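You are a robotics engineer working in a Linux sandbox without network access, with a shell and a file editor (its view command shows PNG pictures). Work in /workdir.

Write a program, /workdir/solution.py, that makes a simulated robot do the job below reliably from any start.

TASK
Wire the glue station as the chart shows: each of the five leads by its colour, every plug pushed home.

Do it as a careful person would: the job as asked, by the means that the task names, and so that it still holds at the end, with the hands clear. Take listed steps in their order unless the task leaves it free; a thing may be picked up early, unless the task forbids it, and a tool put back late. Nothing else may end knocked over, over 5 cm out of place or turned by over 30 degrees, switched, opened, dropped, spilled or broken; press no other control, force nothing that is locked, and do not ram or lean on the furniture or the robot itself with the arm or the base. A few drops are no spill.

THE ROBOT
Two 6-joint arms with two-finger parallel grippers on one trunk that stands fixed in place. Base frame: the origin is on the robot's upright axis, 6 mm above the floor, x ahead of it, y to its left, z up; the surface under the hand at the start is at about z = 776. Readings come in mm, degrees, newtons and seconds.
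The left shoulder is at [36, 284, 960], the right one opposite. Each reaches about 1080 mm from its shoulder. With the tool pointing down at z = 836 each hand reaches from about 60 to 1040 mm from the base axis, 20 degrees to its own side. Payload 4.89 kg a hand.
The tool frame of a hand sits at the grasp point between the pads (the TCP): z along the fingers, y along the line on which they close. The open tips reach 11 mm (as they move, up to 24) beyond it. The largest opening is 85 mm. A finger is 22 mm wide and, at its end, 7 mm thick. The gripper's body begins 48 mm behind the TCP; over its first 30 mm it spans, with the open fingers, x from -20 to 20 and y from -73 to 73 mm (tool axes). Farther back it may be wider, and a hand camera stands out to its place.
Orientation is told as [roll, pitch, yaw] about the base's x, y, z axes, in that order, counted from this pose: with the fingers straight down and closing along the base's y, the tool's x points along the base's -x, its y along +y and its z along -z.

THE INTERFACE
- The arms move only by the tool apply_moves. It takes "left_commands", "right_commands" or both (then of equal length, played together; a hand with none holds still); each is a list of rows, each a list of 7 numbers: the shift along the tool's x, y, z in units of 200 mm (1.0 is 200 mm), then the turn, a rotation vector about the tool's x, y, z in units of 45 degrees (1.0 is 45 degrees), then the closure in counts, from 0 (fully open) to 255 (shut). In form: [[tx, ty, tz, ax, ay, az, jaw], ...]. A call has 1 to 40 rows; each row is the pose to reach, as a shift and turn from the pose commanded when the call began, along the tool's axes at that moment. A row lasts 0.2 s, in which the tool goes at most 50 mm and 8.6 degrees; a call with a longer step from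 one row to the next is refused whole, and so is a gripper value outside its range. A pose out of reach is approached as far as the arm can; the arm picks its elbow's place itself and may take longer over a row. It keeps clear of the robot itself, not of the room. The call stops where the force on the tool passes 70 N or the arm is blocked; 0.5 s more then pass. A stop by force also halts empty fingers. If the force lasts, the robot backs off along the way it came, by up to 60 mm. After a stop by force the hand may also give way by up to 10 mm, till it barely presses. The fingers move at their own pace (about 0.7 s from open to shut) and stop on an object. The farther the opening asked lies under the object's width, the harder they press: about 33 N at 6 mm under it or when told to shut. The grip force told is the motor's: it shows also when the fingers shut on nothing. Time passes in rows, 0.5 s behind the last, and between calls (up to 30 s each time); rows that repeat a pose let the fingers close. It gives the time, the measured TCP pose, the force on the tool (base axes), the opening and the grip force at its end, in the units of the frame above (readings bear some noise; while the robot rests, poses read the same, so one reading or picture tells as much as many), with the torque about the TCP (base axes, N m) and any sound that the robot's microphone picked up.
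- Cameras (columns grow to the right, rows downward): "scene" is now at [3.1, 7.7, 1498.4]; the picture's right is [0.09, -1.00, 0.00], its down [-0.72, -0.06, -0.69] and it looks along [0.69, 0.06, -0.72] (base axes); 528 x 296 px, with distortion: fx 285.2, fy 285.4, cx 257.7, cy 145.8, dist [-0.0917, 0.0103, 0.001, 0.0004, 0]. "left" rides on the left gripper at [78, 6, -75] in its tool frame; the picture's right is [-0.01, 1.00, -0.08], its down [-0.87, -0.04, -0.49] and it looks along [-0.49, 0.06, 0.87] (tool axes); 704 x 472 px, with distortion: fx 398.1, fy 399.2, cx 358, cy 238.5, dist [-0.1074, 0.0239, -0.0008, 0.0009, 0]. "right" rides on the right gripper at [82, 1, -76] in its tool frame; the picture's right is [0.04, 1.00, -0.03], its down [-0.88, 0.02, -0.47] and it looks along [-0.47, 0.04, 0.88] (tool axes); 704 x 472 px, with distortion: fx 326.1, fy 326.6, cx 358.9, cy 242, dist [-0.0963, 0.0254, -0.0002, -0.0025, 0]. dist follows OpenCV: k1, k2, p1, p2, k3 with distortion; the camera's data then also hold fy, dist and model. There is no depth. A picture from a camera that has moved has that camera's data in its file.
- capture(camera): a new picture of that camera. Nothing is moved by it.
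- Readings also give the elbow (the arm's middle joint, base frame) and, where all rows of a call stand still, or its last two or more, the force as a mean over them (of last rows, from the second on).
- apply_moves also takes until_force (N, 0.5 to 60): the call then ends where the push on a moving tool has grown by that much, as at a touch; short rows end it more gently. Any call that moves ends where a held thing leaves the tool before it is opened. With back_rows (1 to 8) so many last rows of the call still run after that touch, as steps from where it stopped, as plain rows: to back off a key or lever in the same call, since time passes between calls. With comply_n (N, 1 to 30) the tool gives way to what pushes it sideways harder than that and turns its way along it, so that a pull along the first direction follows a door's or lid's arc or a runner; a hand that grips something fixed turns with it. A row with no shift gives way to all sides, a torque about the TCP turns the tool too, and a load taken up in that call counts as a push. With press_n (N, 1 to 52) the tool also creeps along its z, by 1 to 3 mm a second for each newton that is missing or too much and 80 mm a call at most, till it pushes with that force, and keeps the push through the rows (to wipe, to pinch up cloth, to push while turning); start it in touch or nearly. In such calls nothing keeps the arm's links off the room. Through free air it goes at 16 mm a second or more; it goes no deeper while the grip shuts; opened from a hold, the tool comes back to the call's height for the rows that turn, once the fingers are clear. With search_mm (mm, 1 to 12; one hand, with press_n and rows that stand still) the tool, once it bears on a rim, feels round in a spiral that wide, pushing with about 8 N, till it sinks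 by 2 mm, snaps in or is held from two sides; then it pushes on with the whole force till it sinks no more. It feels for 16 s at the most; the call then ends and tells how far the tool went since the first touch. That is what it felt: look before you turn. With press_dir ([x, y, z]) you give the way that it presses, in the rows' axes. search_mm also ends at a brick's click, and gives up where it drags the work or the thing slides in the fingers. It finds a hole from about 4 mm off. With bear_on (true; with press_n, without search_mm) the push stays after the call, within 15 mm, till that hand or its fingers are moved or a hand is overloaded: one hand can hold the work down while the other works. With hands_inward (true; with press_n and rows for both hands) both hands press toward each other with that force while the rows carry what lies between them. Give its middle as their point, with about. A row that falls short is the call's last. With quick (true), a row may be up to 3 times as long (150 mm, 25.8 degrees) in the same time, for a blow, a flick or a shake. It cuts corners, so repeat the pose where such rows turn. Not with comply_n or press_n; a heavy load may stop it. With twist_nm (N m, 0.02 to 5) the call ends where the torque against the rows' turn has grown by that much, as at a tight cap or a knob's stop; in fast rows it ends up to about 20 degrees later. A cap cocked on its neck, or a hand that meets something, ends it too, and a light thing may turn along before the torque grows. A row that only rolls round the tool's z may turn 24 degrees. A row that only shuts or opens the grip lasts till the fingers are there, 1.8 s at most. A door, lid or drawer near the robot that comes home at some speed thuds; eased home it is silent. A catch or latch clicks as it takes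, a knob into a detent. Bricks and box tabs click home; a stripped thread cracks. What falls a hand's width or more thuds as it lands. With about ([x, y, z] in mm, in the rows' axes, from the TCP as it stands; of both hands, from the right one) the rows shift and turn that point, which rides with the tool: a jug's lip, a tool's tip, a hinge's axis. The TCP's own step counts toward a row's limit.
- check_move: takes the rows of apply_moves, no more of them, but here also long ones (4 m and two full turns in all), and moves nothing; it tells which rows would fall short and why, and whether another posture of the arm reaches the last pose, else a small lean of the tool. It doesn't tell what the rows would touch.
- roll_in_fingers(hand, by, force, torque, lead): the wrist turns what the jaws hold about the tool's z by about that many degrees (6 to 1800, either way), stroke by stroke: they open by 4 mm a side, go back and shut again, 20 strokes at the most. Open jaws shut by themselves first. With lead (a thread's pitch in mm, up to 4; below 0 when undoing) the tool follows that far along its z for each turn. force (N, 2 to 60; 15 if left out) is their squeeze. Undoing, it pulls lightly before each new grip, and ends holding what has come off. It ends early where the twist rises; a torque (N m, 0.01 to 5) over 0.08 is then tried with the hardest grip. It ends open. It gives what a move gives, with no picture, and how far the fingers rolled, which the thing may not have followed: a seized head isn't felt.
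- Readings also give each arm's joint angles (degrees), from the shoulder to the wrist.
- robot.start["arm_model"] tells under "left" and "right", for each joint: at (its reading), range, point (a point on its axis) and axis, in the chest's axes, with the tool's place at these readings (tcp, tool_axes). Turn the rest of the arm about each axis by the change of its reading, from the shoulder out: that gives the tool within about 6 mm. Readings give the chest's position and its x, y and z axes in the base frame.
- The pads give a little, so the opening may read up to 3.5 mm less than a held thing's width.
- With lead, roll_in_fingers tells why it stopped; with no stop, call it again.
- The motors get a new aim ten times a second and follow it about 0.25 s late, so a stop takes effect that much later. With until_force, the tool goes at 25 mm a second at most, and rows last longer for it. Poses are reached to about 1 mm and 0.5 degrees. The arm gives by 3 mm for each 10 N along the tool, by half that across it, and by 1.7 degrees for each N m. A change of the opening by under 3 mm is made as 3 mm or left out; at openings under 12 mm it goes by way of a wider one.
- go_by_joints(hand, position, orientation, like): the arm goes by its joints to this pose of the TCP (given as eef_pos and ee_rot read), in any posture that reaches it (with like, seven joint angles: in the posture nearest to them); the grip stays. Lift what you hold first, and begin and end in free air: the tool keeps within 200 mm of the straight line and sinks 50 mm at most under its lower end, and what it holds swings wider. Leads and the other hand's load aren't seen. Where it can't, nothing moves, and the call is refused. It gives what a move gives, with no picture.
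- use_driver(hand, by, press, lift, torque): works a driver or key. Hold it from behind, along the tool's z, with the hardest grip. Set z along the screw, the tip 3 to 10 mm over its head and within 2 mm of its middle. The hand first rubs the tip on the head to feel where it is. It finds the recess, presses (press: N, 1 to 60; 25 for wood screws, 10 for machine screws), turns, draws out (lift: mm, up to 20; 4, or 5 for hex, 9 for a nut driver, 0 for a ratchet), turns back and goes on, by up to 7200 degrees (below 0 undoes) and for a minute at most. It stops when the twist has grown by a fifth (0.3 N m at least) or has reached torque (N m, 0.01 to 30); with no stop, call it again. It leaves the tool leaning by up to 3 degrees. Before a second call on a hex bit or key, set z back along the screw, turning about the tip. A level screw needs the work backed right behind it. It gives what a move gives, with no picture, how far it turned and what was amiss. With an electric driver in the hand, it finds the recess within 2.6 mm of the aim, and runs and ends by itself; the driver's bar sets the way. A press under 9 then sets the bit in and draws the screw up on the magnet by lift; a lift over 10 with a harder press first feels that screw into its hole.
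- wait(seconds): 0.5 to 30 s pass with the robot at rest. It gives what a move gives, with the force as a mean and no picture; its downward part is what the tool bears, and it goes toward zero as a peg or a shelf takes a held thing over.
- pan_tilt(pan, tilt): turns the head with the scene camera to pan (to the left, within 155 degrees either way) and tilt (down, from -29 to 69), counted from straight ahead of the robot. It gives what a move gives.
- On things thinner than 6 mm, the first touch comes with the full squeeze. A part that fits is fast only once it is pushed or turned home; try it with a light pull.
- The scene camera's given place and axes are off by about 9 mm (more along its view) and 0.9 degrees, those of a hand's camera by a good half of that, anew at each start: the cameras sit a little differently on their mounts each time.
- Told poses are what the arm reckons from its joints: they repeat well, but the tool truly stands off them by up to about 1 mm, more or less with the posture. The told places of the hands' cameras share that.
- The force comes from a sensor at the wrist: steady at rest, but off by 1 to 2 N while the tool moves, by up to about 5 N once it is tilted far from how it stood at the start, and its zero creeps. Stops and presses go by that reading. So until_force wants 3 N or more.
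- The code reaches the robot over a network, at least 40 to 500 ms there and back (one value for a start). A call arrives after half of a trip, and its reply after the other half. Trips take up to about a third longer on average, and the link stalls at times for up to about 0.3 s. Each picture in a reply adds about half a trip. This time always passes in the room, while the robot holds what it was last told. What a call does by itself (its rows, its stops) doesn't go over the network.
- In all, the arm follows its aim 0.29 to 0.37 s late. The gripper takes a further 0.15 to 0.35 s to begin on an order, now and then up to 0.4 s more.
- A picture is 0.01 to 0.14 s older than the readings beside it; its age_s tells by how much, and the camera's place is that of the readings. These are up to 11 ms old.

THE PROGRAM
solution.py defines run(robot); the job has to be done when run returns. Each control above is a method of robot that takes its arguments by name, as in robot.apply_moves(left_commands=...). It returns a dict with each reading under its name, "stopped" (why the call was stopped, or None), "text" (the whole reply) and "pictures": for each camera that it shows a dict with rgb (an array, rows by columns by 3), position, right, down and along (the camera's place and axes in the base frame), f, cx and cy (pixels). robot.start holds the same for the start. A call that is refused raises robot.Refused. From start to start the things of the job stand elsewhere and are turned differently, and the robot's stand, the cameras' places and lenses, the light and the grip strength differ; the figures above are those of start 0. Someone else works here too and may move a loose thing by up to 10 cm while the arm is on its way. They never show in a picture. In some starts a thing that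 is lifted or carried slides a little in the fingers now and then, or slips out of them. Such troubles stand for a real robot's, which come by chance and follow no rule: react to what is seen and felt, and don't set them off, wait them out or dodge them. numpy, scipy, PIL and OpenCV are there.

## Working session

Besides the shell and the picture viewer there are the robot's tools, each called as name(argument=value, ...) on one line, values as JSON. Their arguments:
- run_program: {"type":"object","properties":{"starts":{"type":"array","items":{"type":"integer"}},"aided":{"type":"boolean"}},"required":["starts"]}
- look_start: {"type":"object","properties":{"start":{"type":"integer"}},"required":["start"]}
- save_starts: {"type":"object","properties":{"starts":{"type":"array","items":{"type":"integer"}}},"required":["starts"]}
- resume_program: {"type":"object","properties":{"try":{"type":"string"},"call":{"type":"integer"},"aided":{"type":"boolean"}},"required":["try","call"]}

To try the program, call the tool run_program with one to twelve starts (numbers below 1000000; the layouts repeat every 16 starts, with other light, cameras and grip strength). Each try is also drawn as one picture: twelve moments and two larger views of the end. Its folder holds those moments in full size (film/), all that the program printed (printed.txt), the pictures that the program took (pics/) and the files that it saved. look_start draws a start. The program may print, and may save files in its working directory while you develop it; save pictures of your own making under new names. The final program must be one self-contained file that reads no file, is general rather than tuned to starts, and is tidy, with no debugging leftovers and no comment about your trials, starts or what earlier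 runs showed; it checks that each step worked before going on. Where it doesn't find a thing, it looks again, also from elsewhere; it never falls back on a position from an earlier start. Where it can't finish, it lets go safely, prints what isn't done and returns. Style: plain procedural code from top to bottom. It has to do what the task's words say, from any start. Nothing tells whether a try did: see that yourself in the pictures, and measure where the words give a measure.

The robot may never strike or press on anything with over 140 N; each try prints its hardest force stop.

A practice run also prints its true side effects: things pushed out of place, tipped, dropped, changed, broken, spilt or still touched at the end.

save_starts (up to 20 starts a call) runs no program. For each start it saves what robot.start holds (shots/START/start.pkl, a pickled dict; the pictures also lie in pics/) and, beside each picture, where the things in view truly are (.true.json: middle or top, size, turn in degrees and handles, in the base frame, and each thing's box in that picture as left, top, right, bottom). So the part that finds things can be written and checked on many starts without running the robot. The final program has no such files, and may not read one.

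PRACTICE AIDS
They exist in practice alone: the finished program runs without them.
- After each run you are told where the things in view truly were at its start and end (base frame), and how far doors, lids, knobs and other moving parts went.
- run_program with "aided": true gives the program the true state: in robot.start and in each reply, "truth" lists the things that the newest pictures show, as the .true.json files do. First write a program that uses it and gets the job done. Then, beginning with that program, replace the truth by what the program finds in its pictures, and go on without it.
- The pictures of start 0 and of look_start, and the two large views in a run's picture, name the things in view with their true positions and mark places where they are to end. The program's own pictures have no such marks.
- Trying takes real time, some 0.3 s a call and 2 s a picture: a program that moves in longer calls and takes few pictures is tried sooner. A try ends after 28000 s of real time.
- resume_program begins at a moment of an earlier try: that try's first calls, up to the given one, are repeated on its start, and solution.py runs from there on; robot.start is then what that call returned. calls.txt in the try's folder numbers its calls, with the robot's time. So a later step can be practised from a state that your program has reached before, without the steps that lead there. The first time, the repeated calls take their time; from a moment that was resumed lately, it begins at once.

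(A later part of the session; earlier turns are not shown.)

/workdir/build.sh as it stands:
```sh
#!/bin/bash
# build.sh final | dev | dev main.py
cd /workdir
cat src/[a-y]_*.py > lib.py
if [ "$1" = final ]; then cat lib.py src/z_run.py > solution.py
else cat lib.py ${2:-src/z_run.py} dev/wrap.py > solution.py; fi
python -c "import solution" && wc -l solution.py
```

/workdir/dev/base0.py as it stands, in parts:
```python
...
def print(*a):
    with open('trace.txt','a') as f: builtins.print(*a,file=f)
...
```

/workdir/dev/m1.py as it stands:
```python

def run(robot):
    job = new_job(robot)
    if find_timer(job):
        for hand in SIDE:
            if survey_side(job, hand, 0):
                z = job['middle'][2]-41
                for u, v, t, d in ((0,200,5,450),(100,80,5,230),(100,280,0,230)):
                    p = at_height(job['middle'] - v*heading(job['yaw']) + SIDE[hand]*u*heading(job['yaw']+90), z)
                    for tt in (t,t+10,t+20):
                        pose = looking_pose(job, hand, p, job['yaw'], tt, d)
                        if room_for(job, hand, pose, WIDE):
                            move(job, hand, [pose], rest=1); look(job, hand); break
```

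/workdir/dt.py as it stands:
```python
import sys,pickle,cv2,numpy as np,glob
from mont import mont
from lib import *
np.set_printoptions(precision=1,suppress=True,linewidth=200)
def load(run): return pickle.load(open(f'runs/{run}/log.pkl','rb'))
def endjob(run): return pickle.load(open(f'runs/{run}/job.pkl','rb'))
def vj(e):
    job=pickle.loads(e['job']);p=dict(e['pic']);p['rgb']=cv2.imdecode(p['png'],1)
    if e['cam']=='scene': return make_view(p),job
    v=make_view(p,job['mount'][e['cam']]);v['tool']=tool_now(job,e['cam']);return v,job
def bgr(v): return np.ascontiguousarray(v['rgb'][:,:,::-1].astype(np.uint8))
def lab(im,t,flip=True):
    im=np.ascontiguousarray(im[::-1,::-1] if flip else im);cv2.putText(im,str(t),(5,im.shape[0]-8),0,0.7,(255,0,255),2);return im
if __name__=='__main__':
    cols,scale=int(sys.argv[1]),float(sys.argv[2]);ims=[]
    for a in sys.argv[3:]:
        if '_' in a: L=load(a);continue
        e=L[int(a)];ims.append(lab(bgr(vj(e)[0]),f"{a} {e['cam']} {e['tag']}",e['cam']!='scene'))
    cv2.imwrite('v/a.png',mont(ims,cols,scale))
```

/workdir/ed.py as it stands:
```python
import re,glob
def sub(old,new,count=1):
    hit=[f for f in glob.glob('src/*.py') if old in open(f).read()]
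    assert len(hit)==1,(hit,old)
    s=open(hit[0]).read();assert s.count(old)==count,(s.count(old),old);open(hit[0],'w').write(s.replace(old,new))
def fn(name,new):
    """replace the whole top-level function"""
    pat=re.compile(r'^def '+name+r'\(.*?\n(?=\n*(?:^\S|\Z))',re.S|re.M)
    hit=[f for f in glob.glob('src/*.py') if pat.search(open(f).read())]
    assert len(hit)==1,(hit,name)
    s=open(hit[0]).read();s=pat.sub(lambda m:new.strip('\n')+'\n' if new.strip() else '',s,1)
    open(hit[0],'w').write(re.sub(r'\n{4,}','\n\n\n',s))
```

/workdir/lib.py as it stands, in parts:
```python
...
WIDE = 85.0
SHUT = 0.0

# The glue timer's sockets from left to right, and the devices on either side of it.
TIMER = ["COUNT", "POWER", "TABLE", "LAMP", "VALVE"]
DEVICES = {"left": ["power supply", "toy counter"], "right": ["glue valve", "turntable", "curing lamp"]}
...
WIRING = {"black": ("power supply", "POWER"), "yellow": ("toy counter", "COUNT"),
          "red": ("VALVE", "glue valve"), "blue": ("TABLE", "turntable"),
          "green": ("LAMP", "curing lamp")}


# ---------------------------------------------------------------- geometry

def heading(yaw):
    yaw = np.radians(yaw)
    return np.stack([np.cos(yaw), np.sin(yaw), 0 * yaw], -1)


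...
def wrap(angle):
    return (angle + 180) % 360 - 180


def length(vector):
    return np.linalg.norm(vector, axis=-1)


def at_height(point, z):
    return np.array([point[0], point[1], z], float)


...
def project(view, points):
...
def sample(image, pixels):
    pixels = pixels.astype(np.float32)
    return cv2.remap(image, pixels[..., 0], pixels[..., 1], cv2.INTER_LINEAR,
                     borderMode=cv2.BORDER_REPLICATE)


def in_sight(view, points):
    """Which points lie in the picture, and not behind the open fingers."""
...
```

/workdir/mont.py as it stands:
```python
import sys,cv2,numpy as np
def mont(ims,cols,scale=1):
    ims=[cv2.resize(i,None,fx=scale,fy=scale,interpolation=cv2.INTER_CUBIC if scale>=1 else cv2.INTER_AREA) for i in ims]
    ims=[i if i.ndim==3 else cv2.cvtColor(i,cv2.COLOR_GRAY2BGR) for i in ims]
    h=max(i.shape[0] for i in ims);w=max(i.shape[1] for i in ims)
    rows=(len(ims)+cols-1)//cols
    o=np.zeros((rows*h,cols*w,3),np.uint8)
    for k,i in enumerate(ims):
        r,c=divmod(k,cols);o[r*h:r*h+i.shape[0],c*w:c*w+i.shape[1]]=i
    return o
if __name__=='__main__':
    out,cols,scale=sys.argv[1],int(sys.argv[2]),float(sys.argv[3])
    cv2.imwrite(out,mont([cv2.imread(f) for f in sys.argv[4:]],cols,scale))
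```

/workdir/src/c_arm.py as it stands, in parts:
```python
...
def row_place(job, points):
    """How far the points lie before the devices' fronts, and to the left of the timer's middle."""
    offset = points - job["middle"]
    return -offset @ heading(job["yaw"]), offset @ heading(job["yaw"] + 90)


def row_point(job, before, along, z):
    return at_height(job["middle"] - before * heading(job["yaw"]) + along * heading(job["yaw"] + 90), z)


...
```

View /workdir/v/a.png

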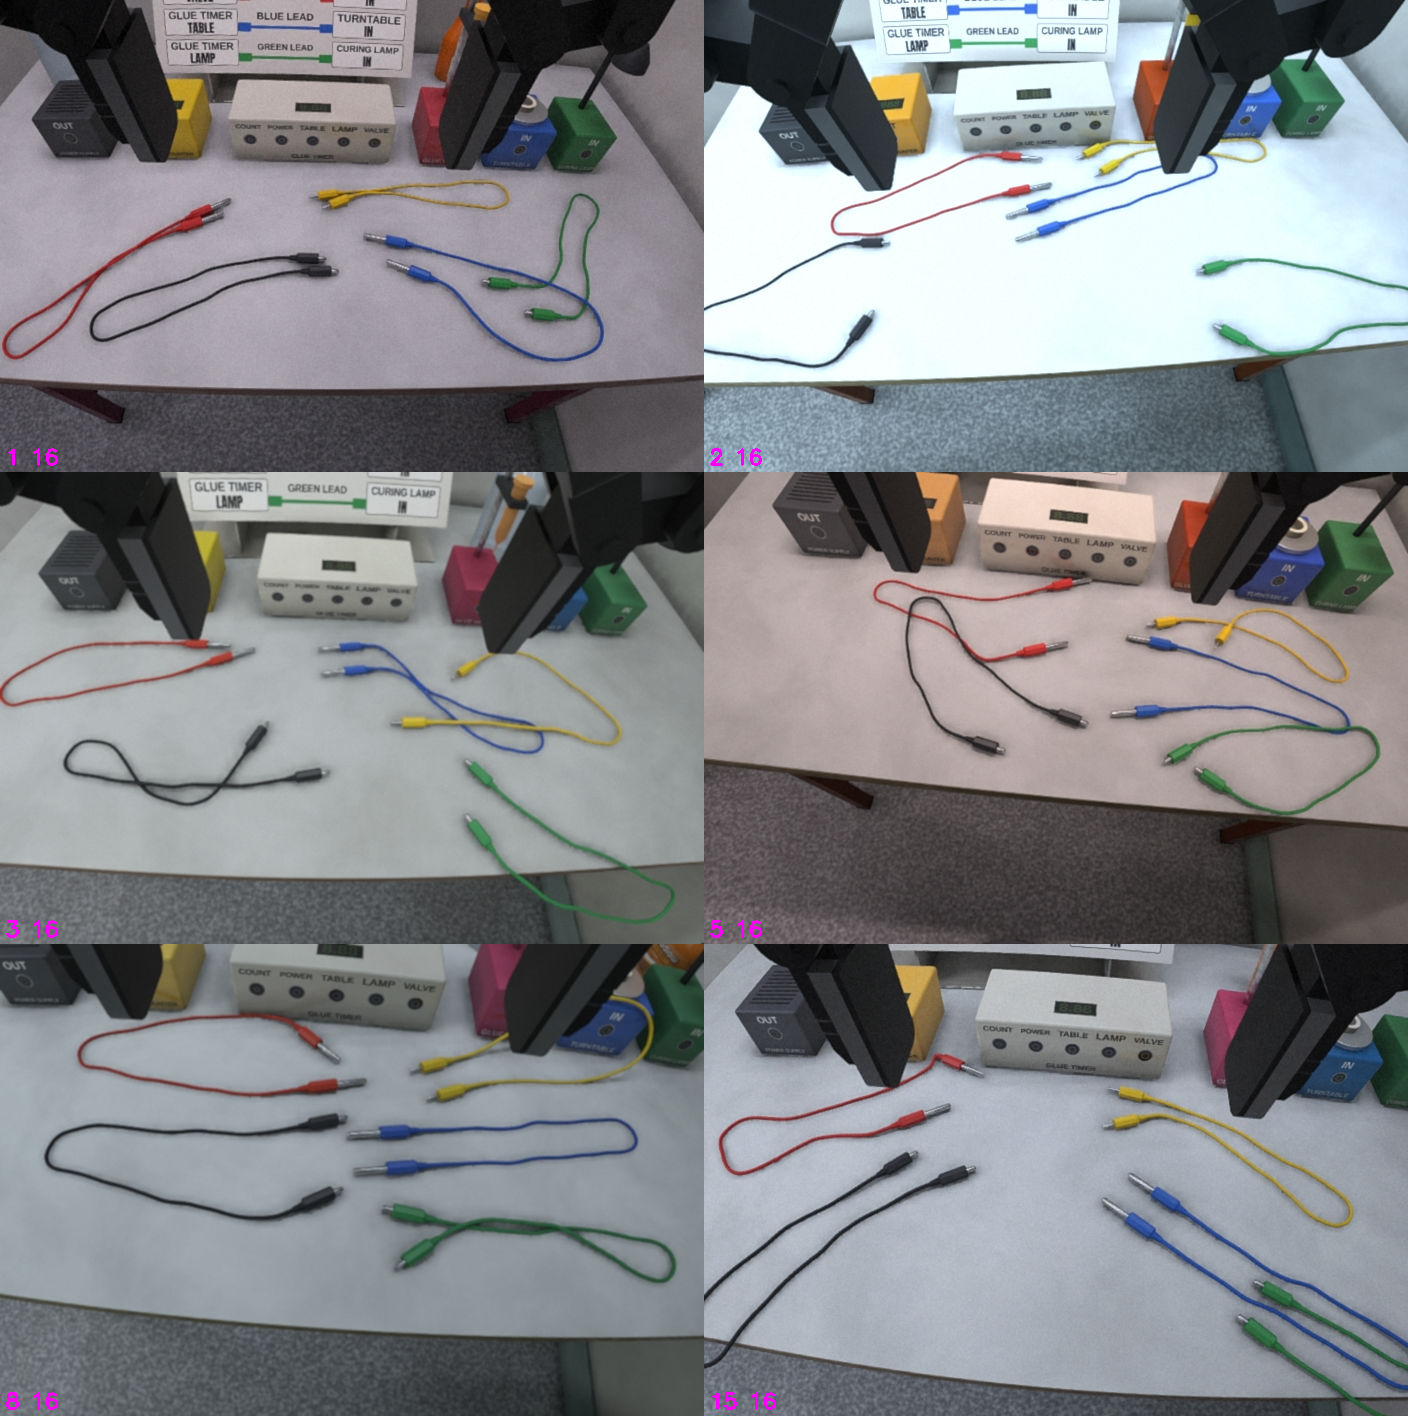

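```bash
cd /workdir && cat > src/f_plugs.py <<'E'
# ---------------------------------------------------------------- seeing the leads

def disc(diameter):
    return cv2.getStructuringElement(cv2.MORPH_ELLIPSE, (diameter, diameter))


def ramp(value, low, high):
    return np.clip((value - low) / (high - low), 0, 1)


def top_view(job, view, middle, half):
    """A map of the bench around middle, a pixel a mm: how much each place shows each lead's colour."""
    y, x = np.mgrid[-half[1]:half[1] + 1, -half[0]:half[0] + 1]
    points = middle + np.stack([x, y, 0 * x], -1)
    before, _ = row_place(job, points)
    seen = in_sight(view, points)
    rgb = cv2.GaussianBlur(sample(view["rgb"], project(view, points)), (0, 0), 0.6)
    bench = rgb[seen & (before > 10)]
    if len(bench):
        rgb = rgb / np.median(bench[bench.sum(1) >= np.median(bench.sum(1))] + 1, 0)
    hue, saturation, value = cv2.split(cv2.cvtColor(rgb, cv2.COLOR_RGB2HSV))
    vivid = ramp(saturation * value / (value + 0.15), 0.17, 0.37)
    shows = {colour: vivid * (abs(wrap(hue - tone)) < spread) for colour, (tone, spread) in HUES.items()}
    ground = cv2.morphologyEx(cv2.blur(value, (3, 3)), cv2.MORPH_CLOSE, disc(45))
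    shows["black"] = ramp(value / (ground + 0.01), 0.62, 0.42) * (1 - vivid) * (ground > 0.5)
    for colour, layer in shows.items():
        broad = cv2.morphologyEx(np.uint8(cv2.blur(layer, (9, 9)) > 0.5), cv2.MORPH_OPEN, disc(45))
        shows[colour] = np.float32(layer * seen * (1 - broad))
    return {"points": points, "seen": np.float32(seen), "shows": shows, "eye": view["place"], "rgb": rgb}


def map_values(top, layer, points):
    pixels = (points - top["points"][0, 0])[..., :2]
    return ndimage.map_coordinates(layer, [pixels[..., 1], pixels[..., 0]], order=1)


def plug_likeness(top, colour, middles, yaws):
    """How much the map looks like plug bodies with these middles that point these ways."""
    ahead, aside = heading(yaws)[:, None], heading(yaws + 90)[:, None]
    slant = ((middles - top["eye"]) / (top["eye"] - middles)[:, 2:])[:, None]
    aside = aside * np.hypot(1, (slant * aside).sum(-1, keepdims=True))
    bulge = ahead * 4 * abs((slant * ahead).sum(-1, keepdims=True))

    def part(lengths, widths, shift=0):
        s, t = (np.reshape(grid, (-1, 1)) for grid in np.meshgrid(lengths, widths))
        return map_values(top, top["shows"][colour], middles[:, None] + s * ahead + t * aside + shift)

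    body = part([-12, -8, -4, 0, 4, 8, 12], [-4.5, -2, 2, 4.5]).mean(1)
    flanks = part([-12, -6, 0, 6, 12], [-9.5, -8, 8, 9.5]).mean(1)
    front = part([16, 18, 20], [-4, 0, 4], bulge).mean(1)
    neck = part([-18, -21], [-1.5, 1.5]).mean(1) - part([-18, -21], [-6.5, 6.5], -bulge).mean(1)
    cable = [np.min([part([way * s], np.arange(-w, w + 1)).max(1) for s, w in ((24, 3), (28, 7), (32, 10))], 0)
             for way in (-1, 1)]
    return body - 0.5 * flanks - 0.3 * front + 0.2 * neck + 0.2 * cable[0] - 0.1 * cable[1]


def best_plug(top, colour, middles, yaws):
    """The likeness, middle and yaw of the best plug at each of the middles."""
    scores = np.array([plug_likeness(top, colour, middles, np.full(len(middles), yaw)) for yaw in yaws])
    return scores.max(0), yaws[scores.argmax(0)]


def find_plugs(top, colour):
    """The plugs of one colour in a map, the clearest first."""
    thick = cv2.erode(np.uint8(cv2.blur(top["shows"][colour], (3, 3)) > 0.5), disc(7))
    middles = top["points"][::2, ::2][thick[::2, ::2] > 0]
    scores, yaws = best_plug(top, colour, middles, np.arange(0, 360, 10.0))
    plugs = []
    while len(scores) and scores.max() > 0.6:
        best = scores.argmax()
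        near = middles[best] + np.mgrid[-2:2.1:0.5, -2:2.1:0.5, 0:1].reshape(3, -1).T
        fine, ways = best_plug(top, colour, near, yaws[best] + np.arange(-10, 10.1, 2))
        weight = np.exp((fine - fine.max()) / 0.01)
        middle, yaw = np.average(near, 0, weight), wrap(np.average(ways, 0, weight))
        plugs.append({"colour": colour, "middle": middle, "yaw": yaw, "score": fine.max()})
        scores[(abs((middles - middle) @ heading(yaw)) < 26) & (abs((middles - middle) @ heading(yaw + 90)) < 10)] = 0
    return plugs


E
python - <<'E'
from ed import *
sub('''

# ---------------------------------------------------------------- geometry''' if False else '''          "green": ("LAMP", "curing lamp")}
''','''          "green": ("LAMP", "curing lamp")}
HUES = {"red": (-5, 27), "yellow": (48, 26), "green": (130, 48), "blue": (222, 38)}
PINS = {"black": 9.5, "yellow": 14.0, "red": 30.0, "blue": 30.0, "green": 9.5}
''')
E
bash build.sh dev dev/m1.py
cat > t_det.py <<'E'
from dt import *
import time,os
def evalpic(e,v,job,middle,half,name,draw=None):
    t=time.time();top=top_view(job,v,middle,half);t1=time.time()-t
    out=[];im=np.clip(top['rgb'][:,:,::-1]*170,0,255).astype(np.uint8).copy()
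    for c in WIRING:
        T=[x for x in e['truth'] if x['name']==c+' plug']
        P=[p for p in find_plugs(top,c) if row_place(job,p['middle'])[0]>-50]
        used=set()
        for p in P:
            a=heading(p['yaw']);best=None
            for k,x in enumerate(T):
                d=np.array(x['centre'])-p['middle']-a*(PINS[c]-10)/2
                if length(d[:2])<8 and k not in used: best=(d@a,d@heading(p['yaw']+90));used.add(k);break
            out.append((name,c,p['score'],best,p['middle'],p['yaw']))
            q=(p['middle']-top['points'][0,0])[:2];cv2.arrowedLine(im,tuple(np.int32(q)),tuple(np.int32(q+a[:2]*40)),(255,0,255) if best else (0,0,255),1)
        for k,x in enumerate(T):
            cc=np.array(x['centre'])
            if k not in used and (map_values(top,top['seen'],cc+np.array([[30,30,0],[-30,30,0],[30,-30,0],[-30,-30,0]]))>.5).all(): out.append((name,c,-1,None,cc,0))
    return out,im,(t1,time.time()-t)
if __name__=='__main__':
  O=[]
  for s in (1,2,3,4,5,6,8,9,10,11,14,15):
    L=load(f'008_start{s}')
    R=[i for i,e in enumerate(L) if e['tag']=='run']
    for k,i in enumerate(R):
        e=L[i];v,job=vj(e)
        z=np.median([x['centre'][2] for x in L[R[0]]['truth'] if x['name'].endswith('plug')])
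        if v['place'][2]-z>300: mid,half,kind=row_point(job,170,0,z),(280,560),'far'
        else:
            tcp,ax=v['tool'];d=tcp+ax@np.array([11,0,85])-v['place'];mid,half,kind=v['place']+d*(z-v['place'][2])/d[2],(90,90),'near'
        o,im,t=evalpic(e,v,job,mid,half,f'{s}/{i}/{kind}');O+=o
        cv2.imwrite(f'v/d{s}_{i}.png',im.transpose(1,0,2)[::-1,::-1])
    print(s,t,flush=True)
  for kind in ('far','near'):
    G=[o for o in O if kind in o[0] and o[3]]
    print(kind,len(G),'score',np.percentile([o[2]*10 for o in G],[0,5,25,50,100]),'err',np.percentile([o[3] for o in G],[0,5,50,95,100],axis=0).T)
    for o in sorted(G,key=lambda o:o[2])[:6]: print('  low',o[0],o[1],round(o[2],2))
    B=sorted([o for o in O if kind in o[0] and not o[3]],key=lambda o:-abs(o[2]))
    print(len(B))
    for o in B[:14]: print('  BAD',o[0],o[1],round(o[2],2),o[4],round(o[5]))
E
time python t_det.py
```

```text
670 solution.py
1 (0.0308992862701416, 0.11912727355957031)
2 (0.03098297119140625, 0.08705806732177734)
3 (0.03074169158935547, 0.18877005577087402)
4 (0.03158879280090332, 0.1695096492767334)
5 (0.030574321746826172, 0.18635177612304688)
6 (0.03190422058105469, 0.11199355125427246)
8 (0.03076791763305664, 0.25101757049560547)
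9 (0.030652999877929688, 0.1843855381011963)
10 (0.033716440200805664, 0.10354089736938477)
11 (0.030054807662963867, 0.11034250259399414)
14 (0.029950618743896484, 0.20366215705871582)
15 (0.030704259872436523, 0.14397001266479492)
far 238 score [10.  11.1 12.9 13.7 14. ] err [[-4.8 -2.2  0.3  2.8  3.8]
 [-2.8 -1.4  0.2  1.7  3.5]]
  low 6/31/far green 1.0
  low 10/16/far green 1.01
  low 6/31/far green 1.05
  low 1/16/far yellow 1.06
  low 5/31/far black 1.07
  low 10/16/far green 1.07
386
  BAD 2/31/far red 1.37 [ 428.4 -332.2  710. ] 97
  BAD 10/16/far red 1.34 [ 552.9 -328.   702. ] 100
  BAD 6/31/far red 1.29 [ 477.6 -209.1  721. ] 105
  BAD 2/16/far red 1.27 [ 431.7 -336.5  710. ] 94
  BAD 6/16/far red 1.25 [ 471.8 -226.8  721. ] 114
  BAD 5/16/far red 1.23 [ 462.5 -210.   711. ] 111
  BAD 15/31/far red 1.15 [ 818.6 -280.9  791. ] 0
  BAD 1/16/far yellow 1.14 [ 789.1 -102.1  704. ] -84
  BAD 10/31/far red 1.13 [ 551.1 -329.2  702. ] 101
  BAD 4/31/far yellow 1.12 [899.2 287.9 799. ] -168
  BAD 4/16/far yellow 1.12 [899.  289.1 799. ] -152
  BAD 6/16/far red 1.11 [427.2 178.8 721. ] -101
  BAD 8/31/far yellow 1.11 [ 833.6 -249.2  799. ] -48
  BAD 3/16/far yellow 1.11 [925.8  47.1 770. ] 0
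near 83 score [ 6.8  8.6 13.  13.9 14. ] err [[-7.5 -4.8 -0.1  2.5  5.3]
 [-3.4 -1.6  0.3  1.3  3.3]]
  low 3/17/near red 0.68
  low 14/17/near blue 0.7
  low 14/17/near blue 0.73
  low 4/17/near yellow 0.75
  low 10/17/near yellow 0.86
  low 10/17/near yellow 0.91
72
  BAD 14/33/near black 1.28 [ 478.9 -211.7  777. ] -89
  BAD 10/18/near black 1.27 [680.2 -96.2 702. ] -88
  BAD 11/18/near black 1.24 [561.  250.1 763. ] 0
  BAD 4/32/near yellow 1.21 [826.3  72.4 799. ] 126
  BAD 1/17/near red 1.12 [694.9 183.6 704. ] 130
  BAD 8/18/near black 1.11 [560.3 -20.1 799. ] -59
  BAD 3/32/near blue 1.1 [ 764.7 -239.1  770. ] 40
  BAD 8/33/near black 1.07 [ 458.3 -221.   799. ] -86
  BAD 8/17/near red 1.07 [705.5  -9.7 799. ] -70
  BAD 1/32/near yellow 1.06 [789.2 -92.6 704. ] -84
  BAD 3/32/near blue 1.05 [ 743.3 -256.1  770. ] -136
  BAD 5/17/near red 1.05 [765.2  45.1 711. ] -59
  BAD 15/17/near red 1.04 [797.   56.3 791. ] -112
  BAD 14/33/near black 0.99 [ 478.1 -186.7  777. ] 93
real	0m40.453s
user	0m39.058s
sys	0m1.251s
```

```bash
cd /workdir && python - <<'E'
import cv2,numpy as np
from mont import mont
A=mont([cv2.imread(f'v/d{n}.png') for n in ('2_31','4_31','15_31','1_16')],2,0.7)
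B=mont([cv2.imread(f'v/d{n}.png') for n in '14_33 10_18 11_18 4_32 1_17 8_18 3_32 8_33 8_17 1_32'.split()],5,1.72)
w=max(A.shape[1],B.shape[1]);p=lambda i:np.pad(i,((0,0),(0,w-i.shape[1]),(0,0)))
cv2.imwrite('v/a.png',np.vstack([p(A),p(B)]))
E
```

```text
(no output)
```

View /workdir/v/a.png

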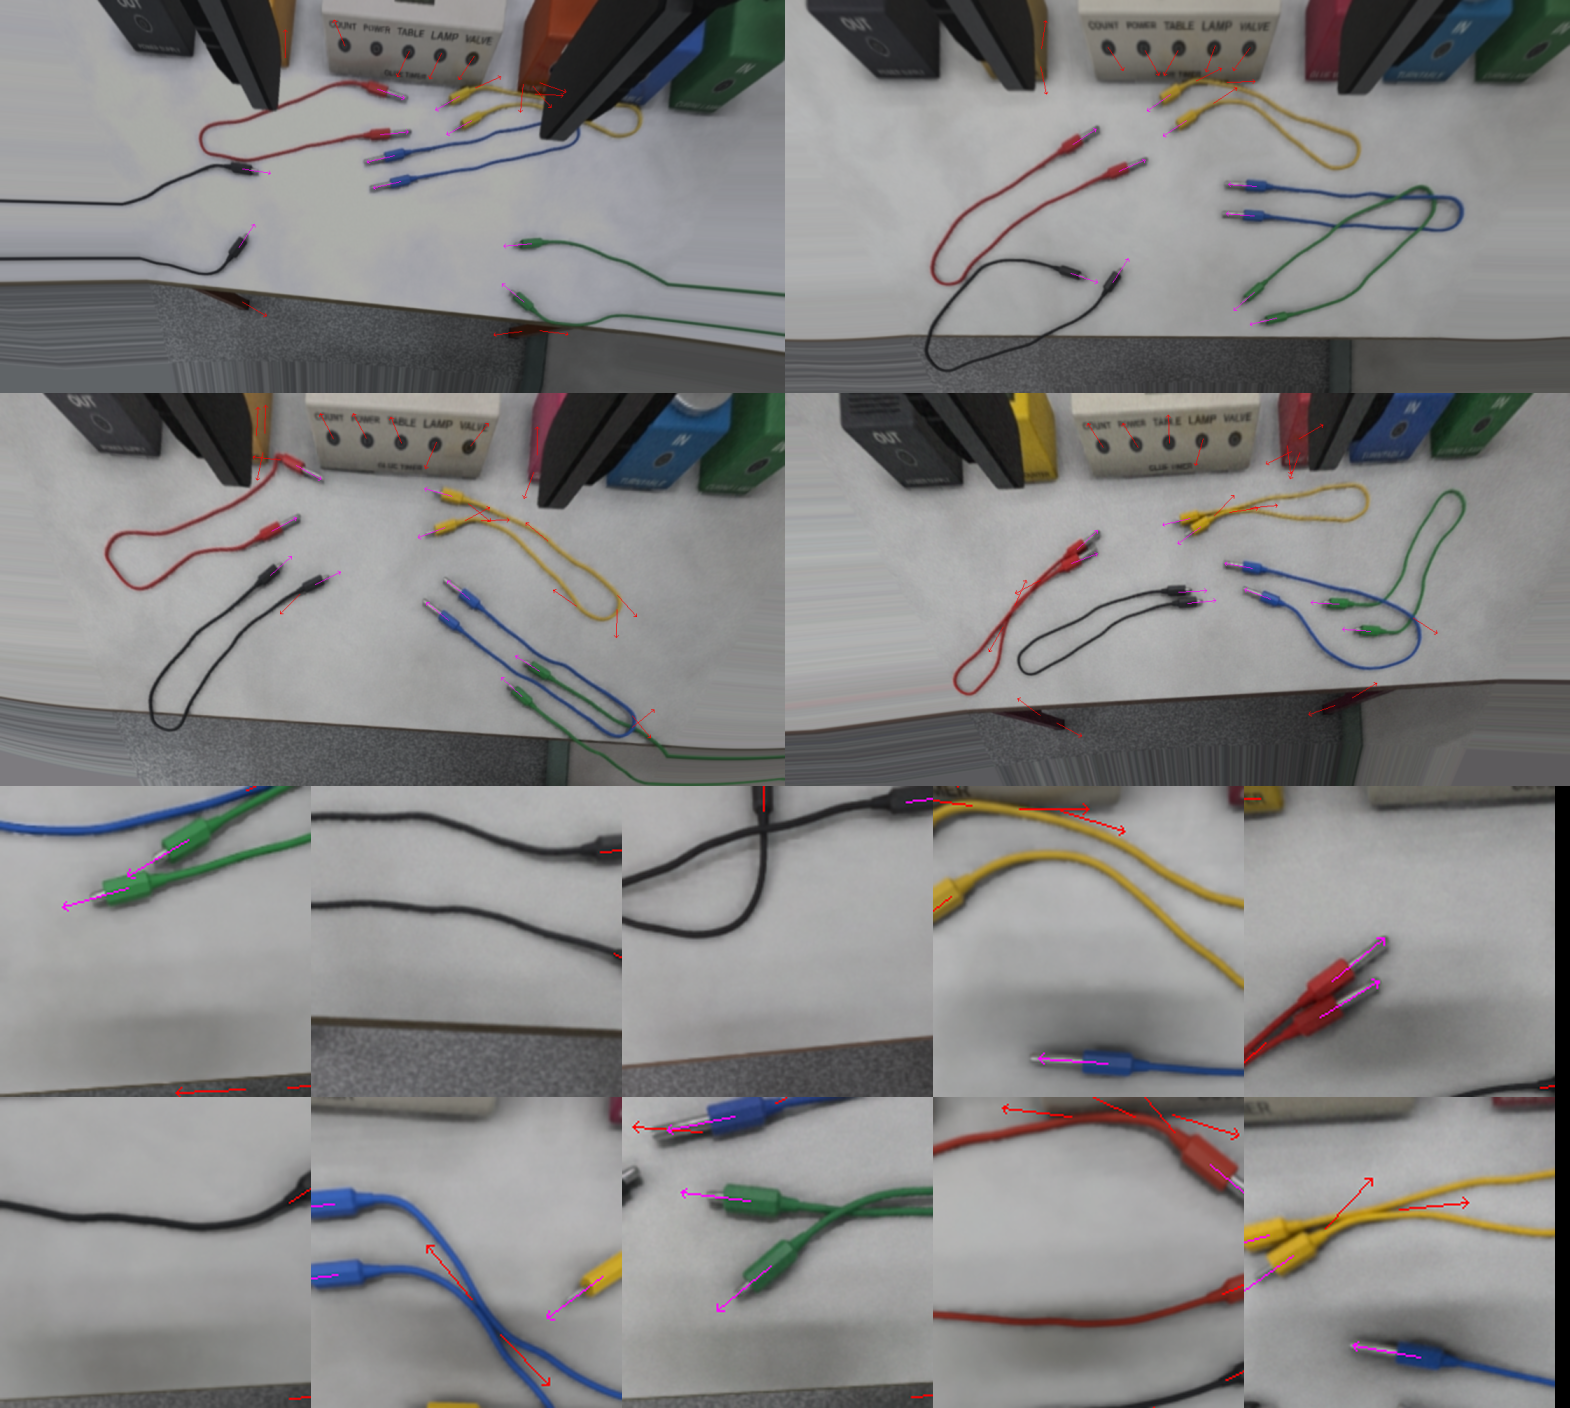

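```bash
cd /workdir && python - <<'E'
from ed import *
fn('top_view','''
def top_view(job, view, middle, half):
    """A map of the bench around middle, a pixel a mm: how much each place shows each lead's colour."""
    y, x = np.mgrid[-half[1]:half[1] + 1, -half[0]:half[0] + 1]
    points = middle + np.stack([x, y, 0 * x], -1)
    before, _ = row_place(job, points)
    seen = in_sight(view, points)
    rgb = cv2.GaussianBlur(sample(view["rgb"], project(view, points)), (0, 0), 0.6)
    bench = rgb[seen & (before > 10) & (before < job["edge"])]
    if len(bench):
        rgb = rgb / np.median(bench[bench.sum(1) >= np.median(bench.sum(1))] + 1, 0)
    hue, saturation, value = cv2.split(cv2.cvtColor(rgb, cv2.COLOR_RGB2HSV))
    vivid = ramp(saturation * value / (value + 0.15), 0.2, 0.4)
    shows = {colour: vivid * (abs(wrap(hue - tone)) < spread) for colour, (tone, spread) in HUES.items()}
    ground = ndimage.grey_closing(cv2.blur(value, (3, 3)), 37)
    shows["black"] = ramp(value / (ground + 0.01), 0.62, 0.42) * (1 - vivid) * (ground > 0.5)
    for colour, layer in shows.items():
        broad = ndimage.grey_opening(cv2.blur(layer, (9, 9)), 37) > 0.5
        shows[colour] = np.float32(layer * (seen & ~broad & (before > -70) & (before < job["edge"])))
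    return {"points": points, "seen": np.float32(seen), "shows": shows, "eye": view["place"], "rgb": rgb}


def bench_edge(job, view):
    """How far before the devices the bench ends."""
    before, along = np.mgrid[240:460, -250:251:10]
    points = (row_point(job, 0, 0, job["middle"][2] - SOCKET_HEIGHT)
              - before[..., None] * heading(job["yaw"]) + along[..., None] * heading(job["yaw"] + 90))
    brightness = np.median(sample(view["grey"], project(view, points)), 1)
    drop = 1 - brightness[4:] / (brightness[:-4] + 1)
    return float(before[np.argmax(drop > 0.5 * drop.max()) + 3, 0])
''')
fn('disc','')
fn('best_plug','')
fn('plug_likeness','''
def plug_likeness(top, colour, middles, yaw):
    """How much the map looks like plug bodies with these middles that point this way."""
    slant = ((middles - top["eye"]) / (top["eye"] - middles)[:, 2:])[:, None]
    aside = heading(yaw + 90) * np.hypot(1, slant @ heading(yaw + 90))[..., None]
    bulge = heading(yaw) * 4 * abs(slant @ heading(yaw))[..., None]

    def part(lengths, widths, shift=0):
        s, t = (np.reshape(grid, (-1, 1)) for grid in np.meshgrid(lengths, widths))
        return map_values(top, top["shows"][colour], middles[:, None] + s * heading(yaw) + t * aside + shift)

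    body = part([-12, -8, -4, 0, 4, 8, 12], [-5, -3, 3, 5]).mean(1)
    flanks = part([-12, -6, 0, 6, 12], [-9, -7.5, 7.5, 9]).mean(1)
    front = part([15, 17, 19], [-4, 0, 4], bulge).mean(1)
    neck = part([-18, -21], [-1.5, 1.5]).mean(1) - part([-17, -20], [-6, 6], -bulge).mean(1)
    behind, ahead = (np.min([part([way * s], np.arange(-w, w + 1)).max(1)
                             for s, w in ((24, 3), (28, 7), (32, 10))], 0) for way in (-1, 1))
    return body - 0.45 * flanks - 0.4 * front + 0.2 * neck + 0.2 * behind - 0.15 * ahead


def body_front(top, colour, middle, yaw):
    """Where the plug's body ends and its pin begins."""
    slant = (middle - top["eye"]) / (top["eye"] - middle)[2]
    reach = np.arange(6, 24, 0.5)
    strips = [map_values(top, top["shows"][colour], middle + np.outer(reach, heading(yaw)) + t * heading(yaw + 90))
              for t in (-4, -2, 0, 2, 4)]
    end = reach[0] + 0.5 * np.minimum.accumulate(np.sort(strips, 0)[1]).sum()
    return middle + np.clip(end - 5 * abs(slant @ heading(yaw)), 12, 17) * heading(yaw)
''')
fn('find_plugs','''
def find_plugs(top, colour):
    """The plugs of one colour that lie wholly in a map, the clearest first."""
    thick = cv2.distanceTransform(np.uint8(cv2.blur(top["shows"][colour], (3, 3)) > 0.5), cv2.DIST_L2, 5) > 3.9
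    thick &= ndimage.minimum_filter(top["seen"], 41, mode="constant") > 0
    middles = top["points"][::2, ::2][thick[::2, ::2]]
    yaws = np.arange(0, 360, 10.0)
    scores = np.array([plug_likeness(top, colour, middles, yaw) for yaw in yaws])
    plugs = []
    while scores.size and scores.max() > 0.7:
        way, place = np.unravel_index(scores.argmax(), scores.shape)
        near = middles[place] + np.mgrid[-2.5:2.6:0.5, -2.5:2.6:0.5, 0:1].reshape(3, -1).T
        ways = yaws[way] + np.arange(-14, 14.1, 2)
        fine = np.array([plug_likeness(top, colour, near, yaw) for yaw in ways])
        weight = np.exp((fine - fine.max()) / 0.015)
        middle, yaw = np.average(near, 0, weight.sum(0)), wrap(np.average(ways, 0, weight.sum(1)))
        plugs.append({"colour": colour, "middle": middle, "yaw": yaw, "score": fine.max(),
                      "front": body_front(top, colour, middle, yaw)})
        offset = middles - middle
        scores[:, (abs(offset @ heading(yaw)) < 26) & (abs(offset @ heading(yaw + 90)) < 10)] = 0
    return sorted(plugs, key=lambda plug: -plug["score"])
''')
sub('''PINS = {''','''SOCKET_HEIGHT = 41.0
PINS = {''')
E
bash build.sh dev dev/m1.py
sed -i "s|        e=L\[i\];v,job=vj(e)|        e=L[i];v,job=vj(e)\n        if k in (0,3): edge=bench_edge(job,v);print(edge,end=' ')\n        job['edge']=edge|; s|d=np.array(x\['centre'\])-p\['middle'\]-a\*(PINS\[c\]-10)/2|Lt=x['size'][2];d=np.array(x['centre'])+a*Lt*(0.5-PINS[c]/(PINS[c]+41))-p['front']|; s|print(s,t,flush=True)|print(s,[x['size'] for x in L[R[0]]['truth'] if x['name'].endswith('plug')][:6:2])|" t_det.py
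cat >> t_det.py <<'E'
  for c in WIRING:
    for kind in ('far','near'): print(c,kind,np.percentile([o[3][0] for o in O if kind in o[0] and o[3] and o[1]==c],[0,10,50,90,100]))
E
time python t_det.py
```

```text
686 solution.py
322.0 322.0 1 [[12.0, 12.0, 44.0], [12.0, 12.0, 49.0], [12.0, 12.0, 64.0]]
323.0 323.0 2 [[12.0, 12.0, 48.0], [12.0, 12.0, 53.0], [12.0, 12.0, 69.0]]
355.0 354.0 3 [[12.0, 12.0, 50.0], [12.0, 12.0, 55.0], [12.0, 12.0, 72.0]]
368.0 369.0 4 [[13.0, 13.0, 49.0], [13.0, 13.0, 53.0], [13.0, 13.0, 70.0]]
327.0 327.0 5 [[13.0, 13.0, 48.0], [13.0, 13.0, 53.0], [13.0, 13.0, 70.0]]
328.0 327.0 6 [[13.0, 13.0, 46.0], [13.0, 13.0, 50.0], [13.0, 13.0, 66.0]]
363.0 363.0 8 [[13.0, 13.0, 54.0], [13.0, 13.0, 59.0], [13.0, 13.0, 77.0]]
352.0 352.0 9 [[13.0, 13.0, 50.0], [13.0, 13.0, 55.0], [13.0, 13.0, 72.0]]
327.0 327.0 10 [[12.0, 12.0, 41.0], [12.0, 12.0, 45.0], [12.0, 12.0, 59.0]]
346.0 346.0 11 [[12.0, 12.0, 52.0], [12.0, 12.0, 57.0], [12.0, 12.0, 74.0]]
366.0 366.0 14 [[12.0, 12.0, 45.0], [12.0, 12.0, 50.0], [12.0, 12.0, 65.0]]
366.0 366.0 15 [[13.0, 13.0, 51.0], [13.0, 13.0, 56.0], [13.0, 13.0, 73.0]]
far 234 score [ 7.7  9.4 11.8 13.1 13.9] err [[-5.4 -0.5  2.4  5.4  6.9]
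 [-2.8 -1.5  0.2  1.7  6.6]]
  low 11/16/far green 0.77
  low 11/16/far green 0.79
  low 10/16/far green 0.8
  low 4/16/far green 0.82
  low 6/31/far green 0.83
  low 10/16/far green 0.85
70
  BAD 1/16/far yellow 1.05 [ 788.9 -101.   704. ] -83
  BAD 1/31/far red 1.05 [ 904.2 -217.5  704. ] 9
  BAD 10/16/far yellow 1.02 [ 911.4 -302.3  702. ] -170
  BAD 3/16/far yellow -1 [ 778. -317.  770.] 0
  BAD 6/31/far green -1 [ 538. -164.  722.] 0
  BAD 15/16/far yellow 0.99 [820.1 110.3 791. ] 169
  BAD 11/31/far black 0.99 [553.1 247.5 763. ] -166
  BAD 5/16/far black 0.98 [798.1   8.7 711. ] -67
  BAD 3/31/far blue 0.98 [ 767.4 -234.1  770. ] 39
  BAD 15/16/far red 0.97 [ 795.6 -277.2  791. ] 178
  BAD 11/16/far black 0.97 [552.6 247.3 763. ] -167
  BAD 8/16/far black 0.96 [653.6 -17.9 799. ] 132
  BAD 15/31/far red 0.95 [ 801.2 -276.7  791. ] 155
  BAD 1/16/far red 0.95 [618.2 251.  704. ] 152
near 60 score [ 8.6 10.4 12.3 13.4 14. ] err [[-3.4 -0.7  1.6  4.2  6.5]
 [-1.3 -0.9  0.3  1.3  4.4]]
  low 15/17/near red 0.86
  low 11/33/near green 0.99
  low 5/18/near black 1.02
  low 14/17/near red 1.05
  low 6/32/near yellow 1.1
  low 1/32/near yellow 1.1
16
  BAD 15/33/near blue 0.99 [ 570.6 -165.8  791. ] -146
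  BAD 3/18/near black 0.99 [664.6 -29.4 770. ] 163
  BAD 3/32/near blue 0.96 [ 763.4 -239.5  770. ] 37
  BAD 5/18/near black 0.91 [516.5  95.2 711. ] 59
  BAD 1/32/near yellow 0.91 [779.1 -49.4 704. ] -39
  BAD 6/32/near yellow 0.9 [767.6 -67.7 721. ] -72
  BAD 1/32/near yellow 0.9 [789.2 -91.2 704. ] -82
  BAD 5/17/near red 0.88 [647.2  53.2 711. ] 131
  BAD 14/18/near black 0.87 [533.7  -5.2 777. ] 122
  BAD 6/32/near yellow 0.86 [766.1 -48.3 721. ] -52
  BAD 1/32/near yellow 0.86 [769.  -24.1 704. ] 125
  BAD 11/18/near black 0.85 [552.6 247.8 763. ] -167
  BAD 6/32/near blue 0.85 [652.4 -18.2 721. ] -38
  BAD 3/18/near black 0.83 [625.9  -6.2 770. ] -49
black far [-2.9 -1.2  1.   2.1  3.4]
black near [-2.7  0.1  1.   1.4  1.5]
yellow far [-5.4  0.5  2.4  4.3  5.5]
yellow near [-0.3 -0.   0.9  2.7  3.4]
red far [-0.1  1.   2.2  6.   6.9]
red near [-3.4  0.1  1.9  3.9  5.4]
blue far [0.3 1.3 3.2 5.  6.3]
blue near [1.2 1.5 2.5 4.6 6.5]
green far [-1.6  1.3  2.8  4.5  5.7]
green near [-1.3  1.1  3.1  3.9  5.1]
real	0m28.819s
user	0m27.334s
sys	0m1.323s
```

```bash
cd /workdir && cat > t_crop.py <<'E'
from dt import *
def crop(top,c,p,yaw,marks=()):
    s,t=np.meshgrid(np.arange(-45,50,.5),np.arange(-18,18,.5))
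    P=p+s[...,None]*heading(yaw)+t[...,None]*heading(yaw+90)
    a=np.stack([map_values(top,top['rgb'][:,:,k],P) for k in (2,1,0)],-1)*180
    b=np.repeat(map_values(top,top['shows'][c],P)[...,None],3,2)*255
    o=np.clip(np.vstack([a,b]),0,255).astype(np.uint8).copy()
    for m,col in marks:
        x=int(((m-p)@heading(yaw)+45)*2);cv2.line(o,(x,0),(x,18),col,1);cv2.line(o,(x,56),(x,90),col,1)
    return o
if __name__=='__main__':
  ims=[]
  for s,i,c in [(11,16,'green'),(10,16,'green'),(4,16,'green'),(6,31,'green'),(11,33,'green'),(8,33,'green'),(15,17,'red'),(14,17,'red'),(8,17,'red'),(8,32,'blue'),(15,33,'blue'),(3,32,'blue'),(5,18,'black'),(8,16,'black'),(6,32,'yellow'),(1,16,'yellow')]:
    L=load(f'008_start{s}');e=L[i];v,job=vj(e);job['edge']=bench_edge(*vj(L[16])[::-1])
    z=np.median([x['centre'][2] for x in L[16]['truth'] if x['name'].endswith('plug')])
    for x in e['truth']:
        if x['name']!=c+' plug':continue
        cc=at_height(x['centre'],z);top=top_view(job,v,cc,(100,100))
        P=[p for p in find_plugs(top,c) if length(p['middle']-cc)<22]
        if not P: continue
        p=P[0];Lt=x['size'][2]
        o=crop(top,c,p['middle'],p['yaw'],[(p['front'],(0,0,255)),(cc+heading(p['yaw'])*Lt*(0.5-PINS[c]/(PINS[c]+41)),(255,0,255))])
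        cv2.putText(o,f"{s}/{i} {p['score']:.2f}",(2,12),0,0.4,(255,255,255),1);ims.append(o)
  cv2.imwrite('v/a.png',mont(ims,7,1.1))
E
python t_crop.py
```

```text
(no output)
```

View /workdir/v/a.png

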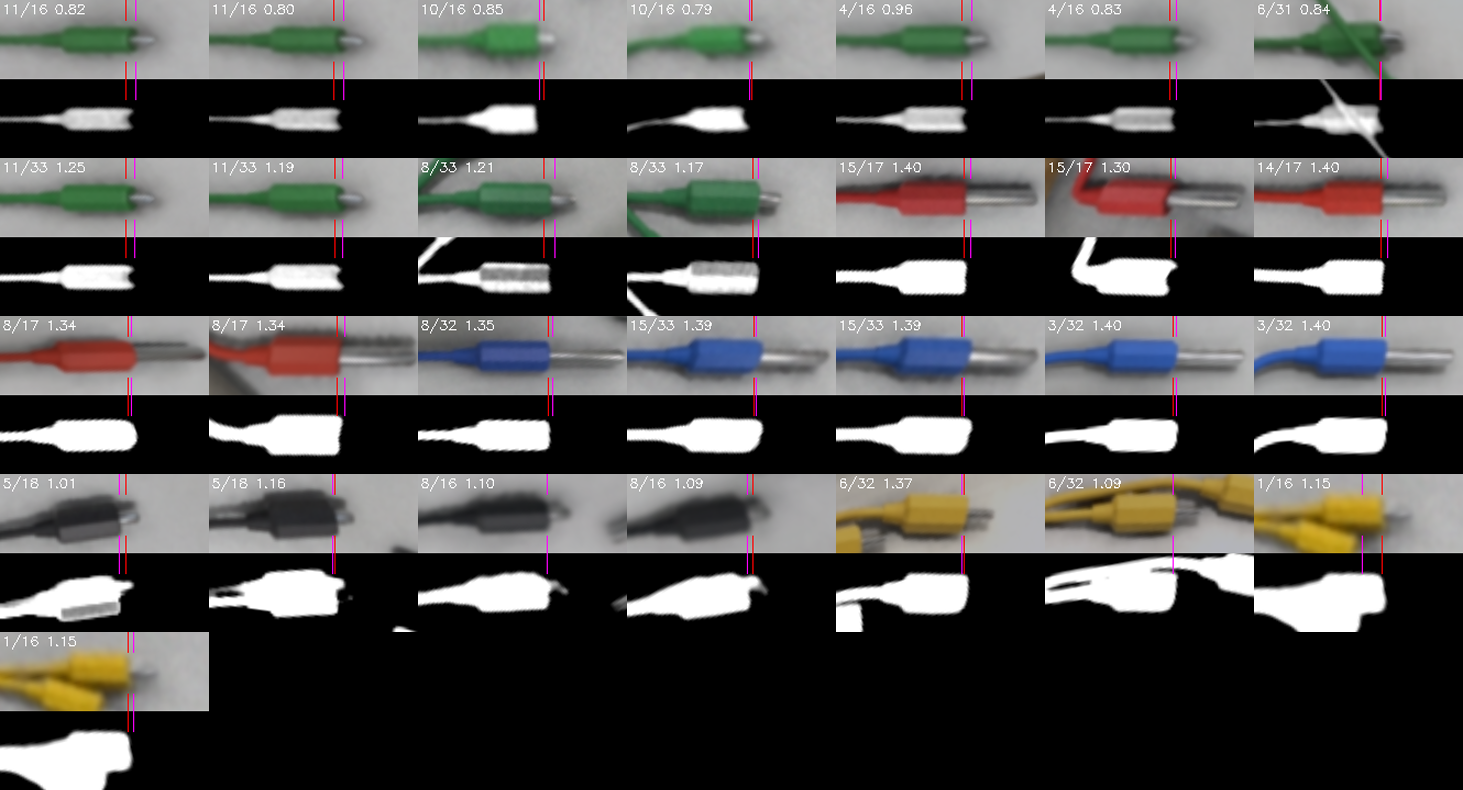

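```bash
cd /workdir && python - <<'E'
from ed import *
sub('''HUES = {"red": (-5, 27), "yellow": (48, 26), "green": (130, 48), "blue": (222, 38)}
SOCKET_HEIGHT = 41.0
''','''
# The leads' colours (hue, its spread, least saturation) and the lengths of their pins.
HUES = {"red": (-5, 27, 0.34), "yellow": (48, 26, 0.38), "green": (130, 48, 0.21), "blue": (222, 38, 0.28)}
''')
sub('''SHUT = 0.0
''','''SHUT = 0.0
SOCKET_HEIGHT = 41.0
PLUG_RADIUS = 6.3
''')
sub('''    vivid = ramp(saturation * value / (value + 0.15), 0.2, 0.4)
    shows = {colour: vivid * (abs(wrap(hue - tone)) < spread) for colour, (tone, spread) in HUES.items()}
''','''    saturation = saturation * value / (value + 0.15)
    shows = {colour: ramp(saturation, 0.7 * least, 1.3 * least) * (abs(wrap(hue - tone)) < spread)
             for colour, (tone, spread, least) in HUES.items()}
''')
sub('''0.62, 0.42) * (1 - vivid) * (ground > 0.5)''','''0.62, 0.45) * (1 - sum(shows.values())) * (ground > 0.5)''')
sub('''"eye": view["place"], "rgb": rgb}''','''"value": value,
            "eye": view["place"], "rgb": rgb}''')
fn('body_front','''
def true_yaw(top, middle, yaw):
    """The heading near yaw along which the body's faces and edges run."""
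    s, t = np.mgrid[-10:10.1:1, -10:10.1:0.5][..., None]
    ways = yaw + np.arange(-12, 12.1, 1)
    patches = [np.log(map_values(top, top["value"], middle + s * heading(way) + t * heading(way + 90)) + 0.1)
               for way in ways]
    return wrap(ways[np.argmin([abs(patch - np.median(patch, 0)).mean() for patch in patches])])


def body_front(top, colour, middle, yaw):
    """Where the plug's body ends and its pin begins."""
    slant = (middle - top["eye"]) / (top["eye"] - middle)[2]
    s, t = np.mgrid[6:24:0.5, -4:4.1:2][..., None]
    strips = map_values(top, top["shows"][colour], middle + s * heading(yaw) + t * heading(yaw + 90))
    end = 6 + 0.5 * np.minimum.accumulate((strips > 0.4).sum(1) >= 4).sum()
    return middle + np.clip(end - 4 * max(slant @ heading(yaw), 0), 10, 18) * heading(yaw)
''')
sub('''        middle, yaw = np.average(near, 0, weight.sum(0)), wrap(np.average(ways, 0, weight.sum(1)))
''','''        middle = np.average(near, 0, weight.sum(0))
        yaw = true_yaw(top, middle, np.average(ways, 0, weight.sum(1)))
''')
E
bash build.sh dev dev/m1.py; python t_det.py | tail -n +13 | cut -c1-90 | awk '/BAD/{n++; if(n>7) next} /score/{n=0} {print}'; python t_crop.py
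```

```text
700 solution.py
far 233 score [ 9.2 10.9 12.4 13.5 14. ] err [[-1.5 -0.2  1.4  3.7  5.1]
 [-2.9 -1.5  0.2  1.8  3.5]]
  low 2/16/far yellow 0.92
  low 5/31/far black 1.01
  low 2/16/far red 1.03
  low 5/16/far black 1.04
  low 1/16/far red 1.05
  low 8/31/far black 1.06
60
  BAD 5/16/far black 1.06 [798.2   8.9 711. ] -79
  BAD 3/16/far yellow -1 [ 778. -317.  770.] 0
  BAD 11/31/far black 1.0 [553.2 247.5 763. ] -178
  BAD 1/31/far red 0.99 [ 904.1 -217.5  704. ] -1
  BAD 8/31/far green 0.99 [ 575.8 -270.7  799. ] -81
  BAD 3/31/far blue 0.98 [ 767.4 -234.   770. ] 27
  BAD 10/16/far yellow 0.98 [ 915.7 -302.2  702. ] 178
near 61 score [ 8.5 11.3 12.9 13.8 14. ] err [[-1.4 -0.2  1.1  2.7  6.2]
 [-1.1 -1.   0.3  1.3  3.6]]
  low 15/17/near red 0.85
  low 5/18/near black 1.03
  low 14/17/near red 1.04
  low 1/32/near yellow 1.13
  low 6/32/near yellow 1.13
  low 2/17/near red 1.15
14
  BAD 3/32/near blue 1.04 [ 765.3 -238.4  770. ] 37
  BAD 3/18/near black 1.0 [664.7 -29.5 770. ] 151
  BAD 15/33/near blue 0.99 [ 570.8 -165.7  791. ] -134
  BAD 5/18/near black 0.91 [516.4  95.2 711. ] 70
  BAD 5/17/near red 0.9 [647.1  53.2 711. ] 119
  BAD 1/32/near yellow 0.89 [779.1 -49.2 704. ] -52
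  BAD 14/18/near black 0.89 [533.5  -5.2 777. ] 110
black far [-1.5 -0.3  0.3  1.6  2. ]
black near [-1.4 -0.4  0.3  0.8  0.9]
yellow far [-0.9 -0.1  1.1  2.3  3.1]
yellow near [-0.4 -0.1  0.3  1.5  1.7]
red far [-0.3  0.8  2.2  4.6  5.1]
red near [-1.4  0.5  1.8  2.8  4.4]
blue far [0.2 0.9 2.  3.1 4.8]
blue near [0.9 1.2 1.7 3.5 6.2]
green far [-0.2  0.2  1.   2.5  3.1]
green near [0.  0.2 1.1 1.7 2.1]
```

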